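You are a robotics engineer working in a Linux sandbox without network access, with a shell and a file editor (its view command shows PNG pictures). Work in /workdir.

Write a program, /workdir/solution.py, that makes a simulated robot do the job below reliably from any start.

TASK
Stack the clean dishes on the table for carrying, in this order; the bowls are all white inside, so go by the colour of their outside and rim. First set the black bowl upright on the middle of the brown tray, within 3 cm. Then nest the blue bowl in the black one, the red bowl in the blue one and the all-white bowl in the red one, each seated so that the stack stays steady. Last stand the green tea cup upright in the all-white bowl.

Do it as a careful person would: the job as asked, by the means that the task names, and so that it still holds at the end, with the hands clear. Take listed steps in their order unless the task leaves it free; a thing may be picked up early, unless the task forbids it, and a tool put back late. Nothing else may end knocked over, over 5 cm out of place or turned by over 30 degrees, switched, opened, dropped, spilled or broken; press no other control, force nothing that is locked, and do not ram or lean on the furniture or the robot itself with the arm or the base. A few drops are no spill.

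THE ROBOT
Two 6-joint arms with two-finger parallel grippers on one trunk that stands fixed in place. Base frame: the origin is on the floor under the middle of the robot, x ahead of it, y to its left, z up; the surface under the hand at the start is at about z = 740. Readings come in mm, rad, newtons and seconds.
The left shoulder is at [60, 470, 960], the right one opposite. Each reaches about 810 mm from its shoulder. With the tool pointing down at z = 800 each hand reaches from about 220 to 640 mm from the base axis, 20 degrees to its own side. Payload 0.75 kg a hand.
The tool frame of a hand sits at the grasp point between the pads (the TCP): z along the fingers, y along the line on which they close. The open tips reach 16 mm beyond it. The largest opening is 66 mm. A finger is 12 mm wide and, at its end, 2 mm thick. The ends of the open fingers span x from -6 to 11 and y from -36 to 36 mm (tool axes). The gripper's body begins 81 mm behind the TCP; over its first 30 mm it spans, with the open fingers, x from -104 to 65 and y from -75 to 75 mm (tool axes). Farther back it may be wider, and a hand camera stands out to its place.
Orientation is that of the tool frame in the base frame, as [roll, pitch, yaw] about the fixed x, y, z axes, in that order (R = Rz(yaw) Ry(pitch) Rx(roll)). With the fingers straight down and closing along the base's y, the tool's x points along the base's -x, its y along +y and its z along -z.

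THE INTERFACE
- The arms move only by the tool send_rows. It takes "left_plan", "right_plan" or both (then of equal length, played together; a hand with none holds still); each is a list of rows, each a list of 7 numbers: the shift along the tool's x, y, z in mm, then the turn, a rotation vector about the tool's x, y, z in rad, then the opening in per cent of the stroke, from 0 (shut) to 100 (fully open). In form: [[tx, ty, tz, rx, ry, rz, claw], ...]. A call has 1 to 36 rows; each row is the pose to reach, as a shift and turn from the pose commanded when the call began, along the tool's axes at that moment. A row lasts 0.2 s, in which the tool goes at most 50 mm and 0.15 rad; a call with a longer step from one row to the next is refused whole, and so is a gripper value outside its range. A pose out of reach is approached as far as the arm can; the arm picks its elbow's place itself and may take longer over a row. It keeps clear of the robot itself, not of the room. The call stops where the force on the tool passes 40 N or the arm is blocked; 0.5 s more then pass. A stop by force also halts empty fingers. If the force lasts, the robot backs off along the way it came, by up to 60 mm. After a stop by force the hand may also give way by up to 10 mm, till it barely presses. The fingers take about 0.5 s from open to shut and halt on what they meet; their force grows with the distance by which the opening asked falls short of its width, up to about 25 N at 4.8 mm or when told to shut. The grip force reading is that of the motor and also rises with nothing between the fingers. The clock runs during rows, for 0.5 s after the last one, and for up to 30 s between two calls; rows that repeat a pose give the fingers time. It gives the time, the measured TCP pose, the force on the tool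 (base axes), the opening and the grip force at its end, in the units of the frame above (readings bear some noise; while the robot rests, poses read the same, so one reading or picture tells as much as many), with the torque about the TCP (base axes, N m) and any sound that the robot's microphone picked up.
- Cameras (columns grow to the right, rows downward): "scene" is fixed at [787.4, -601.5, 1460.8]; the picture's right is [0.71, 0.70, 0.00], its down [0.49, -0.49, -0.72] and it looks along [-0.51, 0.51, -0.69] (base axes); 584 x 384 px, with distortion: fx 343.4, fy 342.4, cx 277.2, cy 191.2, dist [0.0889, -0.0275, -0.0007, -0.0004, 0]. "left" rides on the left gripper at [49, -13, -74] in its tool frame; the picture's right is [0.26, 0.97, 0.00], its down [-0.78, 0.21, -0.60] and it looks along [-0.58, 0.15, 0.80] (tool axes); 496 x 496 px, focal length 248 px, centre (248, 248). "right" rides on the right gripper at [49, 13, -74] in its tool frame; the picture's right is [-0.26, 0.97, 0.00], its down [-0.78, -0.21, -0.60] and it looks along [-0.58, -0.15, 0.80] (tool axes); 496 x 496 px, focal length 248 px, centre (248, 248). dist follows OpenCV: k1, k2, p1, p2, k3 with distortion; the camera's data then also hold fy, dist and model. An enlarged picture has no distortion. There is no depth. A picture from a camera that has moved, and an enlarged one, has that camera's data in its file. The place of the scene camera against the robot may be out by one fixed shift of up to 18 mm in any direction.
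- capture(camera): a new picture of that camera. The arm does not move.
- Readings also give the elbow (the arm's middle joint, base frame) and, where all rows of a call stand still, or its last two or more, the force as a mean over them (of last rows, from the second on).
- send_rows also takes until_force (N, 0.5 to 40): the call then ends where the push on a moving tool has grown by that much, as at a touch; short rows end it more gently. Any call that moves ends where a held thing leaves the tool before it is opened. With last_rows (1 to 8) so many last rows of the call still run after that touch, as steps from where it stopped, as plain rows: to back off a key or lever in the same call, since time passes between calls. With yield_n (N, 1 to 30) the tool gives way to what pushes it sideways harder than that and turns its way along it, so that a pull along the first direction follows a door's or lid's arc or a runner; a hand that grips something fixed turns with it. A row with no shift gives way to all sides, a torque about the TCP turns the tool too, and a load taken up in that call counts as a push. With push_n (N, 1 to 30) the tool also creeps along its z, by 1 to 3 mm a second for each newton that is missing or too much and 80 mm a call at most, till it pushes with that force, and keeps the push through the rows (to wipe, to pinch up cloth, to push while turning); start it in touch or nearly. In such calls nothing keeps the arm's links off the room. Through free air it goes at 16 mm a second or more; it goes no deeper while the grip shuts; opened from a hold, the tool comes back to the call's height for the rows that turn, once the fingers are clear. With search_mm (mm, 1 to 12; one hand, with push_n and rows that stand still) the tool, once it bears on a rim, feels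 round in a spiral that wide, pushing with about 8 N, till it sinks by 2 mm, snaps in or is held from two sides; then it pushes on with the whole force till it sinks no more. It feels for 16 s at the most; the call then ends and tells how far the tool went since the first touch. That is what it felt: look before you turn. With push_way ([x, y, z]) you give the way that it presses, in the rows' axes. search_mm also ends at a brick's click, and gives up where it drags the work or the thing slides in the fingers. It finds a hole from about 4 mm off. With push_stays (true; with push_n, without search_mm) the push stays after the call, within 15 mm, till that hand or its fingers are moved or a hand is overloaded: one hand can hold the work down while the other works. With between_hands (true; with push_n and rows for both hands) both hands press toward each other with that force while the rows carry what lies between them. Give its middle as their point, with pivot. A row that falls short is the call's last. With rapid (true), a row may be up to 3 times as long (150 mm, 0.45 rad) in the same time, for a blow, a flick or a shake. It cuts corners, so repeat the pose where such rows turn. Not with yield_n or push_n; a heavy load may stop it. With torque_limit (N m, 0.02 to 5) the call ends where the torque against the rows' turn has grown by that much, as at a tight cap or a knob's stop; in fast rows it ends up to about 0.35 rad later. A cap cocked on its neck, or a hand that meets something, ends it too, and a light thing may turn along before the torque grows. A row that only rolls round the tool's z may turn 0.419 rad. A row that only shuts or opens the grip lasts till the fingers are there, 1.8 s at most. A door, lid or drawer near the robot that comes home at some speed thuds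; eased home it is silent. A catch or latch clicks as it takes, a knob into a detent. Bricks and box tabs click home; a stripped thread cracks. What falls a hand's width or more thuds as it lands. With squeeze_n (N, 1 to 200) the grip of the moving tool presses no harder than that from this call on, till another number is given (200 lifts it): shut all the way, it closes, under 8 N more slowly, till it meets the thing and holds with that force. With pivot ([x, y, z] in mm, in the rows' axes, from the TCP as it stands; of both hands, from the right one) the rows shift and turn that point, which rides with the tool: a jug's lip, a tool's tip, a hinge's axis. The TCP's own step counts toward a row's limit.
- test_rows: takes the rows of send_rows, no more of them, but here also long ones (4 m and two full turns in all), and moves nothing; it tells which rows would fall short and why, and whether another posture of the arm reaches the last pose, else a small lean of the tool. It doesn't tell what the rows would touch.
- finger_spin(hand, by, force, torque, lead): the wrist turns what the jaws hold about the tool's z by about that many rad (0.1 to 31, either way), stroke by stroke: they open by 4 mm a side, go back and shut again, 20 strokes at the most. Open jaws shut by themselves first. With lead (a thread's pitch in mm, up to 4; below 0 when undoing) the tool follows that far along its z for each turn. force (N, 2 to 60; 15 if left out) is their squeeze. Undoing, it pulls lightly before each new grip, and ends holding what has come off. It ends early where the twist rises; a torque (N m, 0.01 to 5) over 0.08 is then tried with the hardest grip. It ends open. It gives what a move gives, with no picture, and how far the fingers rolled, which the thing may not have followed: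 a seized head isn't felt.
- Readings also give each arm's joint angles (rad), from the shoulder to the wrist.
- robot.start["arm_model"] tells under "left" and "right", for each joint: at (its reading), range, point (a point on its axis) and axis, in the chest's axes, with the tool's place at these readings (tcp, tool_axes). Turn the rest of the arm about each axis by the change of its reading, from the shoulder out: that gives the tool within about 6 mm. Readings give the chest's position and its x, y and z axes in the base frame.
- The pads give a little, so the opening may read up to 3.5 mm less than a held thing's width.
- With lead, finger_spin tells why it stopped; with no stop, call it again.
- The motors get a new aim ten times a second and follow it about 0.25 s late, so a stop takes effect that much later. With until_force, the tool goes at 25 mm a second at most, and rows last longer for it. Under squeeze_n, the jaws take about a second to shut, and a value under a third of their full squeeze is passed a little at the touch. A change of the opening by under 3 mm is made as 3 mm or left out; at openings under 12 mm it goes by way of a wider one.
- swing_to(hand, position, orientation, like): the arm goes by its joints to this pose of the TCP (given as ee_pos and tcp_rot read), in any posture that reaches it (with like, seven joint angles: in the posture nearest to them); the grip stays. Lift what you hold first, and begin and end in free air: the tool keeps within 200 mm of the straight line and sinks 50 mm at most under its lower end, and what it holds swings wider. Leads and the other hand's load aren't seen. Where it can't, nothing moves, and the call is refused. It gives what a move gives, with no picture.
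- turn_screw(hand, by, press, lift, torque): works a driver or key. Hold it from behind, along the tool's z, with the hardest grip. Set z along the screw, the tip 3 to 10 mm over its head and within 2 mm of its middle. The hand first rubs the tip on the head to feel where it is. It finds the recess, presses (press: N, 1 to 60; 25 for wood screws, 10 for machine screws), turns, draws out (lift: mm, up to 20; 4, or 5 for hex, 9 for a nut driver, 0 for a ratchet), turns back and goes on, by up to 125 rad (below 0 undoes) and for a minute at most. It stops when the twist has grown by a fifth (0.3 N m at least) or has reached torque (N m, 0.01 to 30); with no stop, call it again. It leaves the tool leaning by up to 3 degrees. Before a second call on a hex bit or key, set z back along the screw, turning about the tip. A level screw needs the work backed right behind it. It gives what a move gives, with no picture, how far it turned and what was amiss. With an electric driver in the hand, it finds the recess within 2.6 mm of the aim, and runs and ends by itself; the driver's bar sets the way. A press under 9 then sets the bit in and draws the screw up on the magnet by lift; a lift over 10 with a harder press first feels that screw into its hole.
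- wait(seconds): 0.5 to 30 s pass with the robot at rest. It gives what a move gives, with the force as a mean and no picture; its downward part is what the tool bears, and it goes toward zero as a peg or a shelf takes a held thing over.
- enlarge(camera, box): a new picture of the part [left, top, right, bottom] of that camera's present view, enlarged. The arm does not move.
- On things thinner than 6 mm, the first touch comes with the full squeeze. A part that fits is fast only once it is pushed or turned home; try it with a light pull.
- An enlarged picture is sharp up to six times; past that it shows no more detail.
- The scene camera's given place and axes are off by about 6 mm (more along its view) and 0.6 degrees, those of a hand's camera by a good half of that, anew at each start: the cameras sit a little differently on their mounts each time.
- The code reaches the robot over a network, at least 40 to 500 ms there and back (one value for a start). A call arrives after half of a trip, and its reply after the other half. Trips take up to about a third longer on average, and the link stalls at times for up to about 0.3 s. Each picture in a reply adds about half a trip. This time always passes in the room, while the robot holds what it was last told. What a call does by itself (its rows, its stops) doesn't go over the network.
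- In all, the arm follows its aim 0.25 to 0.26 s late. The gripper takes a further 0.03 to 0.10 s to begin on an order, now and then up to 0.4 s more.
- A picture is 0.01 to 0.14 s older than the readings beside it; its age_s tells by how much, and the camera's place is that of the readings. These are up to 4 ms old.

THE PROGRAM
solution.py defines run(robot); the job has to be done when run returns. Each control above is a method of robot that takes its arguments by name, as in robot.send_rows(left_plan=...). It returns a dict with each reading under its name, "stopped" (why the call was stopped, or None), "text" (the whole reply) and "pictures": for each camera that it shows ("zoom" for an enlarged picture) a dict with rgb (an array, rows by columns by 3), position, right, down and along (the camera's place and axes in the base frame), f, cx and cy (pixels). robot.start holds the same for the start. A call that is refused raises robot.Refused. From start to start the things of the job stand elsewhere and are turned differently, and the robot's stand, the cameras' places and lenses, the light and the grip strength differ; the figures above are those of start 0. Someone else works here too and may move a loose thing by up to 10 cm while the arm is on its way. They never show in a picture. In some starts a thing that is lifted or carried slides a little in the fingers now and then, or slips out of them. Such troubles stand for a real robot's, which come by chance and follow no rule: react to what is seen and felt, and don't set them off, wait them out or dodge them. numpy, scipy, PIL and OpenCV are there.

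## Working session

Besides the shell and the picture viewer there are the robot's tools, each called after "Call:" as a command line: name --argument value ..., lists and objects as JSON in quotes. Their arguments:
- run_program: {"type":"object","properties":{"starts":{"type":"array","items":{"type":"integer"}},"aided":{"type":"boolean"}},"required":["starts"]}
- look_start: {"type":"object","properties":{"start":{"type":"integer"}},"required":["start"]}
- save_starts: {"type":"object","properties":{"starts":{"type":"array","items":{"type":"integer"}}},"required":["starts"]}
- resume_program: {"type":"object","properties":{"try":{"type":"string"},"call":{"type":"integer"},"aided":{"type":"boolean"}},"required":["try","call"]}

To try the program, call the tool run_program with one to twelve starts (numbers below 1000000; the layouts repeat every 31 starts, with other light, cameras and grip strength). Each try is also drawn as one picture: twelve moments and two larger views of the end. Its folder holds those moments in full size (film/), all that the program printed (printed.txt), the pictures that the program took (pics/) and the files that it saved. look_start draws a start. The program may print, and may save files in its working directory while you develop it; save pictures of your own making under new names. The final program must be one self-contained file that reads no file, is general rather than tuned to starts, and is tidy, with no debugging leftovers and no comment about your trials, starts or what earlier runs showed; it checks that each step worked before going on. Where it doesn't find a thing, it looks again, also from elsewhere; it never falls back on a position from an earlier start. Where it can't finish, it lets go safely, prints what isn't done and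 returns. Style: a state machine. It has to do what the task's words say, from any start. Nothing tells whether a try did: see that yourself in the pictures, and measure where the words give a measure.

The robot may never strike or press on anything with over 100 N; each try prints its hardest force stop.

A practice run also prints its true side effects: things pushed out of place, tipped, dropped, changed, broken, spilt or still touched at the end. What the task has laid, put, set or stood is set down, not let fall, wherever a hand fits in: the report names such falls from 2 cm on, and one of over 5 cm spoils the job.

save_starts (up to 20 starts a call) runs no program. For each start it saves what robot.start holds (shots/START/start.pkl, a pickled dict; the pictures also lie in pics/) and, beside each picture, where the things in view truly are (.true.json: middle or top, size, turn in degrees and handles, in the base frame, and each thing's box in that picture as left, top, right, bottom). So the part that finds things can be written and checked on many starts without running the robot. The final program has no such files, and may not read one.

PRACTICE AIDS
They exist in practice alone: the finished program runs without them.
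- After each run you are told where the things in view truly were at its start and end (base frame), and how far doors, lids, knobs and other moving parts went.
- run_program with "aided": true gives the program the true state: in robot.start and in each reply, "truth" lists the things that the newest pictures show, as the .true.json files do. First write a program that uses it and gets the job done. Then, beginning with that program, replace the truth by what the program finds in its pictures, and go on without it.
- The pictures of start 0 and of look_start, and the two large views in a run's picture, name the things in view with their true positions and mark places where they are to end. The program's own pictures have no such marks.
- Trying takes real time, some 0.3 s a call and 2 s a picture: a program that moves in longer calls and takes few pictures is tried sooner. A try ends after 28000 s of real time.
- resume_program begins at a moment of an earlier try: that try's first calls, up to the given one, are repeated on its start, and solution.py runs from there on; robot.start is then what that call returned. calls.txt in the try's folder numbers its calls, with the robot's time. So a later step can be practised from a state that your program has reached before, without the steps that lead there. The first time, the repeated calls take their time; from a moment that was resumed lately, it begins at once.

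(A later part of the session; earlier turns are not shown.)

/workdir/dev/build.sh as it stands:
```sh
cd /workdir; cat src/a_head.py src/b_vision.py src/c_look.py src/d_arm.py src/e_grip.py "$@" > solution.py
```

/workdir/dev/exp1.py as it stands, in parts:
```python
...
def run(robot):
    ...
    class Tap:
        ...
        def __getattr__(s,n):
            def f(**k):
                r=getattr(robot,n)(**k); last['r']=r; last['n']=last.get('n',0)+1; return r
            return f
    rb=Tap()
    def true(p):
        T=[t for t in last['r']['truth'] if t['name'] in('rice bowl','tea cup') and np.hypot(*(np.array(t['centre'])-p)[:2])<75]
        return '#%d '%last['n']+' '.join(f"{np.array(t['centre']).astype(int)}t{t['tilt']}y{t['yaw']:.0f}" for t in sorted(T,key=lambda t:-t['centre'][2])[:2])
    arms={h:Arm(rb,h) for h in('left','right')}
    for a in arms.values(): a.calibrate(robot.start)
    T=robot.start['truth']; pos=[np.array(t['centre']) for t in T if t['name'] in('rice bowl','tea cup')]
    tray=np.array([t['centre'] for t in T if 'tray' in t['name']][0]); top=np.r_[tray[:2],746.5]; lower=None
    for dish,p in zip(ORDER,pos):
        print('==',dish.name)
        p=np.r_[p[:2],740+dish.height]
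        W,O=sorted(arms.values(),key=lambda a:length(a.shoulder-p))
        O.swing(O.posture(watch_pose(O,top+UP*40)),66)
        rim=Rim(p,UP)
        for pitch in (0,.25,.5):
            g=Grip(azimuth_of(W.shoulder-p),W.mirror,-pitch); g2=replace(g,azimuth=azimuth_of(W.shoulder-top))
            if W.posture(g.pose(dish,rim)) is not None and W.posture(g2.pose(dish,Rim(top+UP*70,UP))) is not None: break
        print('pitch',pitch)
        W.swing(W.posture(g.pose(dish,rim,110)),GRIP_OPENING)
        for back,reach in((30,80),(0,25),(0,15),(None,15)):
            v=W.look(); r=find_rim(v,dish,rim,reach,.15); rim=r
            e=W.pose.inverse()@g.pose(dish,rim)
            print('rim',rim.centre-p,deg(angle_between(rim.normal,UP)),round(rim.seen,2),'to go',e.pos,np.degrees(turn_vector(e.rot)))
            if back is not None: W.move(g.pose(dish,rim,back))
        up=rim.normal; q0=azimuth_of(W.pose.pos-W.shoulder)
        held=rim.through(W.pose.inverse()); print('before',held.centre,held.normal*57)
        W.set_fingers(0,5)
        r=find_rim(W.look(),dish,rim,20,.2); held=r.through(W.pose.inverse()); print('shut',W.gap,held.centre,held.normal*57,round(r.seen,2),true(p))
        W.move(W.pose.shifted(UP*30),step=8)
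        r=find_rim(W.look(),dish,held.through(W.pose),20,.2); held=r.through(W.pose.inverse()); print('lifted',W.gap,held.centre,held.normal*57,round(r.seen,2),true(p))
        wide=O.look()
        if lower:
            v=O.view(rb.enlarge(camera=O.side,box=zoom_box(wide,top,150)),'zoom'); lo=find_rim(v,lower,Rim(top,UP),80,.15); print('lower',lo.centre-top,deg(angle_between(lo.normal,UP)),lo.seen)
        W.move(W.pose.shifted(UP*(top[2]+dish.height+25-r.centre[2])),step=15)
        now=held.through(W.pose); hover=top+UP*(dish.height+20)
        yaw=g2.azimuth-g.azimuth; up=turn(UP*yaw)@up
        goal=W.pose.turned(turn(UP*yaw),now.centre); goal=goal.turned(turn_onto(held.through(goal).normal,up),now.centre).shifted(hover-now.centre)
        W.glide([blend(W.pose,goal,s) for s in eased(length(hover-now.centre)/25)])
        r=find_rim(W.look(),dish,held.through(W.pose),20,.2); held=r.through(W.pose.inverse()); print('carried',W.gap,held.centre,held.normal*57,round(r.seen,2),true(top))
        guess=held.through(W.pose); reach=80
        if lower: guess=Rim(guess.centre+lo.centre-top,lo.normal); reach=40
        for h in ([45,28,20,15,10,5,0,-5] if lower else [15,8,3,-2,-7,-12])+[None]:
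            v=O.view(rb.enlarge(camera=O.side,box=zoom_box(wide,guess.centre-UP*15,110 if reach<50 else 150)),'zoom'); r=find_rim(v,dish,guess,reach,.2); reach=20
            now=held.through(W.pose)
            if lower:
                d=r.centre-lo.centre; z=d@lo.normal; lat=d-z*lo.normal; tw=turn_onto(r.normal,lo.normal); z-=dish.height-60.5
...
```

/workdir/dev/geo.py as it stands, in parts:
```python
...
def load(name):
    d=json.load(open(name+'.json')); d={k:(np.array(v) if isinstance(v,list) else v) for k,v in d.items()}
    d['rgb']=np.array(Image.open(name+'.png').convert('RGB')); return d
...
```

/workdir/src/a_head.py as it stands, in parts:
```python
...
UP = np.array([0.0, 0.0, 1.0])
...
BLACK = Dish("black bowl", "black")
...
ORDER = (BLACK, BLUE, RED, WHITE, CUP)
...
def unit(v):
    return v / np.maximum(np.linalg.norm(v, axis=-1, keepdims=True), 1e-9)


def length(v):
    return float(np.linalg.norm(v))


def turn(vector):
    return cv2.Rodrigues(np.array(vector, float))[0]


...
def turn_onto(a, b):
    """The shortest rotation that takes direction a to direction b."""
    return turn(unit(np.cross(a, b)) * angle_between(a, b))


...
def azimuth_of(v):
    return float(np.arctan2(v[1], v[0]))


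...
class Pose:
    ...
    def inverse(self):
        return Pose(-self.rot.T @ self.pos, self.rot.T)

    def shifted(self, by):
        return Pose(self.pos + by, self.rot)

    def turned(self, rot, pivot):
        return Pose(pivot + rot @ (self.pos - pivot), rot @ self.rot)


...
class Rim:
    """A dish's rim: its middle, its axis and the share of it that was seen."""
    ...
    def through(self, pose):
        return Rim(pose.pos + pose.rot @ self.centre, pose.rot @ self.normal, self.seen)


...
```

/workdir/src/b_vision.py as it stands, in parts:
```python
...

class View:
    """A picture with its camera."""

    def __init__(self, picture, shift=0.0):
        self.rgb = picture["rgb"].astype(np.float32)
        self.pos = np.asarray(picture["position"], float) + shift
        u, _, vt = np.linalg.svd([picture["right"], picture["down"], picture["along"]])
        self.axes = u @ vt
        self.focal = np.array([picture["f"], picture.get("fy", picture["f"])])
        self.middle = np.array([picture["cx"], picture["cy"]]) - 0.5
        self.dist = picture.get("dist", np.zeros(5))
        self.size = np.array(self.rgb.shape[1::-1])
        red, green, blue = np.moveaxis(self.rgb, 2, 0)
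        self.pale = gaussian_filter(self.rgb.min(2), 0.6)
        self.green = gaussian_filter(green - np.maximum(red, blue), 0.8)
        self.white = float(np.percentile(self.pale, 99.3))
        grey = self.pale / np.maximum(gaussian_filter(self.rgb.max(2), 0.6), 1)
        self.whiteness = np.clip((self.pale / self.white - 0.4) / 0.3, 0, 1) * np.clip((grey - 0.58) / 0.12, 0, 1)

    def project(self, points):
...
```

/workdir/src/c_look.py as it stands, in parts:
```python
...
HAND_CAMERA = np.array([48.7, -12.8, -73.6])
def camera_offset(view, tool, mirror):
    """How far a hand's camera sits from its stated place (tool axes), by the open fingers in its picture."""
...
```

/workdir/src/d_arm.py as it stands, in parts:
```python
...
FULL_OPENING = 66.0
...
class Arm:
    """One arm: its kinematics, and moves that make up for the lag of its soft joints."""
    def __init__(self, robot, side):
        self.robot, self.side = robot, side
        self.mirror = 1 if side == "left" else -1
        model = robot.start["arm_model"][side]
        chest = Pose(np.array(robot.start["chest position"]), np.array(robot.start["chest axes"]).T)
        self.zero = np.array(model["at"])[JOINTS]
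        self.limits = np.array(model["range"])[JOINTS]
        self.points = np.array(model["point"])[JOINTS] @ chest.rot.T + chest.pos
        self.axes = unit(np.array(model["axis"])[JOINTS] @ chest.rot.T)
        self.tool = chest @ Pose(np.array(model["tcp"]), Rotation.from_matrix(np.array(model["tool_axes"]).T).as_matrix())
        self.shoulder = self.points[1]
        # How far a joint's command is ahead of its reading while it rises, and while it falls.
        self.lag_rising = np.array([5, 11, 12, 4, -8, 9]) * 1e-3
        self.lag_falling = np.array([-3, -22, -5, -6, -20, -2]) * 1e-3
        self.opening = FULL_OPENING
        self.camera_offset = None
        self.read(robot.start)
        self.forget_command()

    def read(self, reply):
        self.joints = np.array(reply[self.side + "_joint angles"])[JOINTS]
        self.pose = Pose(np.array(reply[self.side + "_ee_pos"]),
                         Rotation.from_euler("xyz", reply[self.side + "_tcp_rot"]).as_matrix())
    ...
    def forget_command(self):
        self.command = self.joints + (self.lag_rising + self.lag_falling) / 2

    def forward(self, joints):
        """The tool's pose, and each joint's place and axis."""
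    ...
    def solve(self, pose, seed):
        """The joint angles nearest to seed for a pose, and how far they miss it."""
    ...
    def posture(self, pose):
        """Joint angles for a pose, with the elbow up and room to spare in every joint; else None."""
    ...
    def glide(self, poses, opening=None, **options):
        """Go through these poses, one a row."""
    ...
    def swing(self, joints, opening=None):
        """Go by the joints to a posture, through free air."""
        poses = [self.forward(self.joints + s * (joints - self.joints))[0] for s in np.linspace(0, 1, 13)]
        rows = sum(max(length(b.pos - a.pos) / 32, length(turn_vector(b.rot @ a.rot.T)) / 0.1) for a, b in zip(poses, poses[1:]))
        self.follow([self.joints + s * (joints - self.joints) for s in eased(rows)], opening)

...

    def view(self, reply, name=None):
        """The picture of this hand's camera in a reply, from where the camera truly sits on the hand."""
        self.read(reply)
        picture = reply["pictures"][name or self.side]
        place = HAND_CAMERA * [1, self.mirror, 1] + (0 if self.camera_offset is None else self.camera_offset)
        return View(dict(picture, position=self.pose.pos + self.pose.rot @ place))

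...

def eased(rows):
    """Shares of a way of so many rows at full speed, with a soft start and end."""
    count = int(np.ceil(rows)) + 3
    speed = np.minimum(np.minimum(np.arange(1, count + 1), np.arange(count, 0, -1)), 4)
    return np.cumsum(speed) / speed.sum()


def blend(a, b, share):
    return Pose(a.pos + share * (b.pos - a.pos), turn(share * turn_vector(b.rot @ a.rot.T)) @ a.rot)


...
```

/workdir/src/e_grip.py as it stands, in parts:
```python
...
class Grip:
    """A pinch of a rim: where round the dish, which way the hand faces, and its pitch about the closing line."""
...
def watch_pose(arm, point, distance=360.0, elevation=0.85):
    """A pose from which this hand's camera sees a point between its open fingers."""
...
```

```bash
cd /workdir; python3 - <<'E'
s=open('src/d_arm.py').read()
a=s.index('    def view(self'); b=s.index('def eased')
s=s[:a]+'''    def view(self, picture):
        """A picture of this hand's camera, from where the camera truly sits on the hand; it also tells the pose."""
        pose = camera_pose(picture) @ self.mount.inverse()
        self.joints = self.solve(pose @ self.pose.inverse() @ self.forward(self.joints)[0], self.joints)[0]
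        self.pose = pose
        place = HAND_CAMERA * [1, self.mirror, 1] + (0 if self.camera_offset is None else self.camera_offset)
        return View(dict(picture, position=pose.pos + pose.rot @ place))

    def look(self):
        """A new picture; open fingers in it show where the camera sits, if that isn't known yet."""
        picture = self.robot.capture(camera=self.side)["pictures"][self.side]
        self.calibrate(picture)
        return self.view(picture)

    def calibrate(self, picture):
        if self.camera_offset is None and self.gap > FULL_OPENING - 1:
            self.camera_offset = camera_offset(self.view(picture), self.pose, self.mirror)


'''+s[b:]
s=s.replace('''        self.forget_command()

    def read''','''        self.forget_command()
        self.mount = self.pose.inverse() @ camera_pose(robot.start["pictures"][side])
        self.calibrate(robot.start["pictures"][side])

    def read''')
open('src/d_arm.py','w').write(s)
s=open('src/b_vision.py').read()
s=s.replace('''class View:
    """A picture with its camera."""

    def __init__(self, picture, shift=0.0):''','''def camera_pose(picture):
    u, _, vt = np.linalg.svd([picture["right"], picture["down"], picture["along"]])
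    return Pose(np.asarray(picture["position"], float), (u @ vt).T)


class View:
    """A picture with its camera."""

    def __init__(self, picture, shift=0.0):''').replace('''        self.pos = np.asarray(picture["position"], float) + shift
        u, _, vt = np.linalg.svd([picture["right"], picture["down"], picture["along"]])
        self.axes = u @ vt
''','''        camera = camera_pose(picture)
        self.pos, self.axes = camera.pos + shift, camera.rot.T
''')
open('src/b_vision.py','w').write(s)
import re
s=open('dev/exp1.py').read()
s=s.replace("    for a in arms.values(): a.calibrate(robot.start)\n","")
s=re.sub(r"\)\),'zoom'\)","))['pictures']['zoom'])",s)
s=s.replace("v=W.look(); r=","p0=W.pose.pos; v=W.look(); print('creep',W.pose.pos-p0,end=' '); r=")
s=s.replace("last['r']=r;","last['r']=r if 'truth' in r else last.get('r');")
open('dev/exp1.py','w').write(s)
E
cat > dev/t4.py <<'E'
import sys,pickle
exec(''.join(open(f'src/{n}.py').read() for n in ('a_head','b_vision','c_look','d_arm','e_grip')))
np.set_printoptions(precision=2, suppress=True, linewidth=200)
class R: pass
r=R(); r.start=pickle.load(open(f'shots/7/start.pkl','rb'))
a=Arm(r,'left')
for p in ([274,271,800.],[296,-38,816.],[300,400,800.],[600,120,800.],[350,-142,807.]):
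  for f in (1,-1):
    p=np.array(p); g=Grip(azimuth_of(a.shoulder-p),f); print(p,f,a.posture(g.pose(BLACK,Rim(p,UP))),a.posture(g.pose(BLACK,Rim(p,UP),110)))
  print('watch',a.posture(watch_pose(a,p)))
E
python3 dev/t4.py
```

```text
[274. 271. 800.] 1 None [ 0.78 -0.57  2.64 -0.01  0.8  -1.53]
[274. 271. 800.] -1 None [ 0.72 -0.57  2.64  0.01  0.8   1.53]
watch [ 0.19 -1.13  2.49  0.35  1.43 -0.59]
[296. -38. 816.] 1 [ 1.15  0.54  1.65 -0.01  0.67 -1.56] [ 1.15  0.28  1.68 -0.    0.9  -1.56]
[296. -38. 816.] -1 [1.13 0.54 1.65 0.01 0.67 1.56] [1.12 0.28 1.68 0.   0.9  1.56]
watch [ 1.05 -0.15  1.88  0.18  0.96 -0.2 ]
[300. 400. 800.] 1 None [ 0.33 -0.78  2.74 -0.02  0.9  -1.52]
[300. 400. 800.] -1 None [ 0.24 -0.78  2.74  0.02  0.9   1.52]
watch [-1.32 -1.22  2.51  0.51  1.95 -1.48]
[600. 120. 800.] 1 [ 0.58  0.82  1.18 -0.    0.86 -1.56] [ 0.58  0.57  1.26 -0.    1.03 -1.56]
[600. 120. 800.] -1 [0.57 0.82 1.18 0.   0.86 1.56] [0.57 0.57 1.26 0.   1.03 1.56]
watch [ 0.51  0.13  1.6   0.17  0.95 -0.17]
[ 350. -142.  807.] 1 [ 1.14  0.95  0.91 -0.    1.01 -1.56] [ 1.14  0.7   1.01 -0.    1.15 -1.56]
[ 350. -142.  807.] -1 [1.12 0.95 0.91 0.   1.01 1.56] [1.12 0.7  1.01 0.   1.15 1.56]
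watch [ 1.07  0.24  1.43  0.16  1.02 -0.16]
```

```bash
cd /workdir; cat > dev/t5.py <<'E'
import sys,pickle
exec(''.join(open(f'src/{n}.py').read() for n in ('a_head','b_vision')))
from PIL import Image
ims=[]
for s in (7,10,14,2):
    v=View(pickle.load(open(f'shots/{s}/start.pkl','rb'))['pictures']['scene']); im=v.rgb.astype(np.uint8).copy(); im=(255*(im/255.)**.6).astype(np.uint8)
    for z,c in ((833,(0,255,0)),(793,(255,0,0))):
        for x in (170,): 
            for y in np.arange(-600,601,20): cv2.circle(im,tuple(int(round(u)) for u in v.project(np.array([x,y,z],float))),1,c,-1)
    ims.append(im)
Image.fromarray(np.vstack([np.hstack(ims[:2]),np.hstack(ims[2:])])).save('dev/m.png')
E
python3 dev/t5.py
```

```text
(no output)
```

View /workdir/dev/m.png

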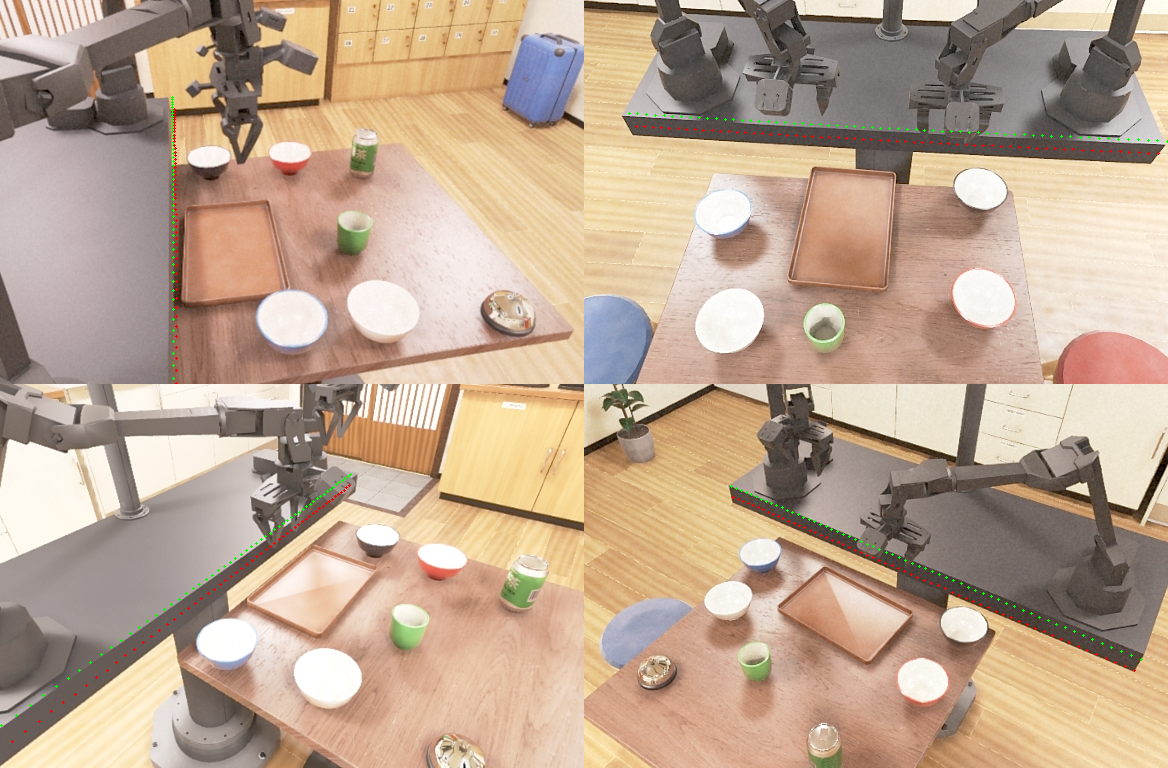

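```bash
cd /workdir; cat >> src/e_grip.py <<'E'
@dataclass
class Obstacle:
    """An upright cylinder: the middle of its top and its radius."""
    top: np.ndarray
    radius: float


PLATFORM_FRONT, PLATFORM_TOP = 175.0, 835.0      # the deck on which the arms stand

# Balls (x, y, z, radius in the tool frame) that cover the half-open fingers and the gripper's front.
HAND_BALLS = np.array(
    [[4.5, s * y, z, r] for s in (-1, 1) for y, z, r in ((17, 13, 6), (19, -4, 10), (23, -28, 15), (28, -55, 21))]
    + [[x, y, -96, 15] for x in (-25, 25) for y in (-62, -30, 0, 30, 62)]
    + [[x, y, -96, 15] for x in (-91, -60, 52) for y in (-22, 22)] + [[49, 0, -74, 22]], float)


def clearance(pose, obstacles):
    """The least room between the hand at this pose and the obstacles or the robot's deck."""
    balls = HAND_BALLS[:, :3] @ pose.rot.T + pose.pos
    sides = [(balls[:, 0] - PLATFORM_FRONT, balls[:, 2] - PLATFORM_TOP)]
    sides += [(np.linalg.norm((balls - o.top)[:, :2], axis=1) - o.radius, balls[:, 2] - o.top[2]) for o in obstacles]
    beside, above = np.moveaxis(np.array(sides), 1, 0)
    room = np.where((beside > 0) & (above > 0), np.hypot(beside, above), np.maximum(beside, above))
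    return float(np.min(room - HAND_BALLS[:, 3]))


def grip_cost(arm, grip, dish, rim, backs, obstacles):
    """How awkward a grip is on that rim and so far back from it; infinite where it can't be made."""
    room = min(clearance(grip.pose(dish, rim, back), obstacles) for back in (0, 30, 60))
    if room < 6:
        return np.inf
    cost = max(0.0, 32 - room) / 8
    for back in backs:
        joints = arm.posture(grip.pose(dish, rim, back))
        if joints is None:
            return np.inf
        strain = [4 * (0.9 - joints[2]), 3 * (joints[2] - 2.3), 3 * (0.7 - joints[4]), 8 * (joints[1] - 0.95),
                  2 * (abs(joints[5]) - 2.4), abs(joints[3]) - 0.7]
        cost += np.sum(np.maximum(strain, 0)) / len(backs)
    return cost


@dataclass
class Plan:
    arm: Arm
    take: Grip
    leave: Grip
    cost: float


def plan_carry(arm, dish, source, target, obstacles):
    """The easiest grips with which this arm takes the dish at source and leaves it at target; else None."""
    near_source, near_target = (azimuth_of(arm.shoulder - rim.centre) for rim in (source, target))
    others = [o for o in obstacles if length((o.top - target.centre)[:2]) > 40]
    above = Rim(target.centre + 70 * UP, UP)
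    best = None
    for pitch in (0.0, 0.25, -0.25, 0.5, -0.5):
        if best is not None and best.cost < 4 * abs(pitch):
            break
        for facing in (arm.mirror, -arm.mirror):
            takes = [(Grip(near_source + turned, facing, pitch), 0.15 * abs(turned)) for turned in np.radians(np.arange(-150, 181, 30))]
            leaves = [(Grip(near_target + turned, facing, pitch), 0.8 * abs(turned)) for turned in np.radians(np.arange(-75, 76, 25))]
            take_cost, take = min(((extra + grip_cost(arm, g, dish, source, (0, 110), obstacles), g)
                                   for g, extra in takes), key=lambda pair: pair[0])
            leave_cost, leave = min(((extra + grip_cost(arm, g, dish, target, (0,), others)
                                      + grip_cost(arm, g, dish, above, (0,), others) / 2, g)
                                     for g, extra in leaves), key=lambda pair: pair[0])
            cost = take_cost + leave_cost + 4 * abs(pitch)
            if np.isfinite(cost) and (best is None or cost < best.cost - 0.05):
                best = Plan(arm, take, leave, cost)
    return best


def carry_turn(plan, dish, target):
    """The turn of the dish about the upright that keeps the wrist within its range on the way."""
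    arm = plan.arm
    joints = arm.posture(plan.leave.pose(dish, target))
    change = (joints - arm.joints)[[0, 5]] @ arm.forward(arm.joints)[2][[0, 5], 2]
    return change + (plan.leave.azimuth - plan.take.azimuth - change + np.pi) % (2 * np.pi) - np.pi


E
cat > dev/t4.py <<'E'
import sys,pickle,json,time
exec(''.join(open(f'src/{n}.py').read() for n in ('a_head','b_vision','c_look','d_arm','e_grip')))
class R: pass
for s in (0,1,3,8,9,11,17,18):
    r=R(); r.start=pickle.load(open(f'shots/{s}/start.pkl','rb')); T=json.load(open(f'shots/{s}/pics/000_scene.true.json'))['things']
    arms=[Arm(r,h) for h in ('left','right')]; tray=[t for t in T if 'tray' in t['name']][0]; T.remove(tray)
    obs=[Obstacle(np.r_[t['centre'][:2],t['foot_top_z'][1]],t['size'][0]/2) for t in T]; o=[]; t0=time.time()
    for k,d in enumerate(ORDER):
        src=Rim(obs[k].top,UP); tg=Rim(np.r_[tray['centre'][:2],746+17*k+d.height],UP)
        P=[p for p in (plan_carry(a,d,src,tg,obs[k+1:]+[Obstacle(tg.centre-UP*17,58)]*(k>0)) for a in arms) if p]
        if not P: o.append('NONE'); continue
        p=min(P,key=lambda p:p.cost); a=p.arm
        o.append('%s f%d p%.2f %.0f/%.0f c%.1f'%(a.side[0],p.take.facing,p.take.pitch,np.degrees(p.take.azimuth-azimuth_of(a.shoulder-src.centre)),np.degrees(p.leave.azimuth-azimuth_of(a.shoulder-tg.centre)),p.cost))
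    print(s,' | '.join(o),'%.1fs'%(time.time()-t0))
E
python3 dev/t4.py
python3 - <<'E'
s=open('/workdir/dev/exp1.py').read()
a=s.index("        W,O=sorted"); b=s.index("        W.swing(W.posture(g.pose")
s=s[:a]+'''        k=ORDER.index(dish); rim=Rim(p,UP); tg=Rim(top+UP*(16 if k else 60),UP)
        obs=[Obstacle(q+UP*31,58) for q in pos[k+1:]]
        plan=min([q for q in(plan_carry(a,dish,rim,tg,obs) for a in arms.values()) if q],key=lambda q:q.cost)
        W=plan.arm; O=[a for a in arms.values() if a is not W][0]; g,g2=plan.take,plan.leave; print(W.side,g,g2)
        O.swing(O.posture(watch_pose(O,top+UP*40)),66)
'''+s[b:]
s=s.replace("yaw=g2.azimuth-g.azimuth; up=turn(UP*yaw)@up","yaw=carry_turn(plan,dish,tg); up=turn(UP*(azimuth_of(top-W.shoulder)-q0))@up")
s=s.replace("W.glide([blend(W.pose,goal,s) for s in eased(length(hover-now.centre)/25)])","""P=[]
        for s in eased(max(length(hover-now.centre)/25,abs(yaw)/.08)):
            q=W.pose.turned(turn(UP*yaw*s),now.centre); P.append(q.turned(turn_onto(held.through(q).normal,unit(now.normal*(1-s)+up*s)),now.centre).shifted((hover-now.centre)*s))
        W.glide(P)""")
open('/workdir/dev/exp1.py','w').write(s)
E
sh dev/build.sh dev/exp1.py
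```

```text
0 l f-1 p0.00 -90/0 c0.2 | r f-1 p0.00 -90/0 c0.8 | l f1 p0.00 60/0 c0.2 | r f-1 p0.00 -60/0 c0.4 | r f-1 p0.00 0/0 c1.0 1.6s
1 l f-1 p0.00 -60/0 c0.3 | r f-1 p0.00 -90/-50 c0.9 | r f-1 p0.00 0/0 c0.5 | r f-1 p0.00 -60/0 c0.5 | r f-1 p0.00 0/0 c0.1 1.1s
3 l f1 p0.00 60/0 c0.2 | r f-1 p0.00 -90/0 c0.7 | l f1 p0.00 0/0 c0.0 | r f-1 p0.00 0/0 c0.1 | r f1 p0.50 -60/0 c2.2 2.0s
8 l f1 p0.00 -120/50 c1.1 | l f1 p0.00 0/50 c0.7 | l f1 p0.00 60/0 c0.8 | r f-1 p0.50 0/50 c2.9 | l f1 p0.50 -60/0 c2.2 2.1s
9 l f1 p0.00 60/0 c0.2 | r f-1 p0.00 -90/0 c0.8 | l f1 p0.00 0/0 c0.0 | r f-1 p0.00 0/0 c0.3 | r f-1 p0.25 60/0 c1.6 1.8s
11 l f-1 p0.00 -60/0 c0.2 | r f-1 p0.00 -120/0 c0.9 | l f1 p0.00 0/0 c0.0 | r f-1 p0.00 -60/0 c0.4 | r f-1 p0.00 0/0 c0.0 1.5s
17 l f1 p0.00 90/0 c0.6 | r f-1 p0.00 -60/0 c0.2 | l f1 p0.00 60/0 c0.3 | r f-1 p0.00 0/0 c0.0 | l f1 p0.50 -60/0 c2.2 1.9s
18 l f1 p0.00 120/50 c1.0 | r f1 p0.00 60/0 c0.2 | l f1 p0.00 60/0 c0.6 | r f-1 p0.00 0/0 c0.0 | l f1 p0.50 -60/0 c2.2 1.8s
```

Call:
run_program --starts '[7]' --aided true

```text
start 7: the program crashed; ended at 17 s after 9 calls; force stops 0; side effects: none; picture: runs/007_start7/film.png
truly, at the start (base frame, mm): rice bowl middle [274.0, 271.0, 771.0], turned -172.0 degrees; guest room tray middle [296.0, -38.0, 750.0], turned 87.0 degrees; rice bowl middle [368.0, -284.0, 771.0], turned 56.0 degrees; rice bowl middle [485.0, 254.0, 771.0], turned 142.0 degrees; rice bowl middle [521.0, -291.0, 771.0], turned 176.0 degrees; tea cup middle [545.0, -82.0, 778.0], turned 143.0 degrees; drink can middle [670.0, 200.0, 801.0], turned -60.0 degrees
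truly, at the end (base frame, mm): rice bowl middle [274.0, 271.0, 771.0], turned -172.0 degrees; guest room tray middle [296.0, -38.0, 750.0], turned 87.0 degrees; rice bowl middle [368.0, -284.0, 771.0], turned 56.0 degrees; rice bowl middle [485.0, 254.0, 771.0], turned 142.0 degrees; rice bowl middle [521.0, -291.0, 771.0], turned 176.0 degrees; tea cup middle [545.0, -82.0, 778.0], turned 143.0 degrees; drink can middle [670.0, 200.0, 801.0], turned -60.0 degrees
== black bowl
left Grip(azimuth=np.float64(0.8215127927059198), facing=-1, pitch=0.0) Grip(azimuth=np.float64(2.0055546831261917), facing=-1, pitch=0.0)
creep [-0.2  0.5  0.2] rim [-7.8 -5.2 10.2] 5.2 0.84 to go [  0.7 -11.  110.7] [ 5.2 -0.2  0.3]
creep [-0.2  0.4  0.2] rim [-0.5 -2.1  8.2] 4.4 0.76 to go [-5.3  6.4 28.8] [-0.4 -0.2  0.2]
creep [-0.2  0.7  0.5] rim [ 1.4 -0.4  7.5] 4.3 0.51 to go [-1.9  1.9  1. ] [-0.2  0.1 -0.3]
creep [-0.3  0.4  0.3] Traceback (most recent call last):
  File "<frozen runpy>", line 203, in _run_module_as_main
  File "<frozen runpy>", line 88, in _run_code
  File "solution.py", line 780, in run
    e=W.pose.inverse()@g.pose(dish,rim)
                       ~~~~~~^^^^^^^^^^
  File "solution.py", line 651, in pose
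    return Pose(rim.centre, turn_onto(UP, rim.normal)) @ Pose(tip - rot @ (TIP + back * UP), rot)
                ^^^^^^^^^^
AttributeError: 'NoneType' object has no attribute 'centre'
```

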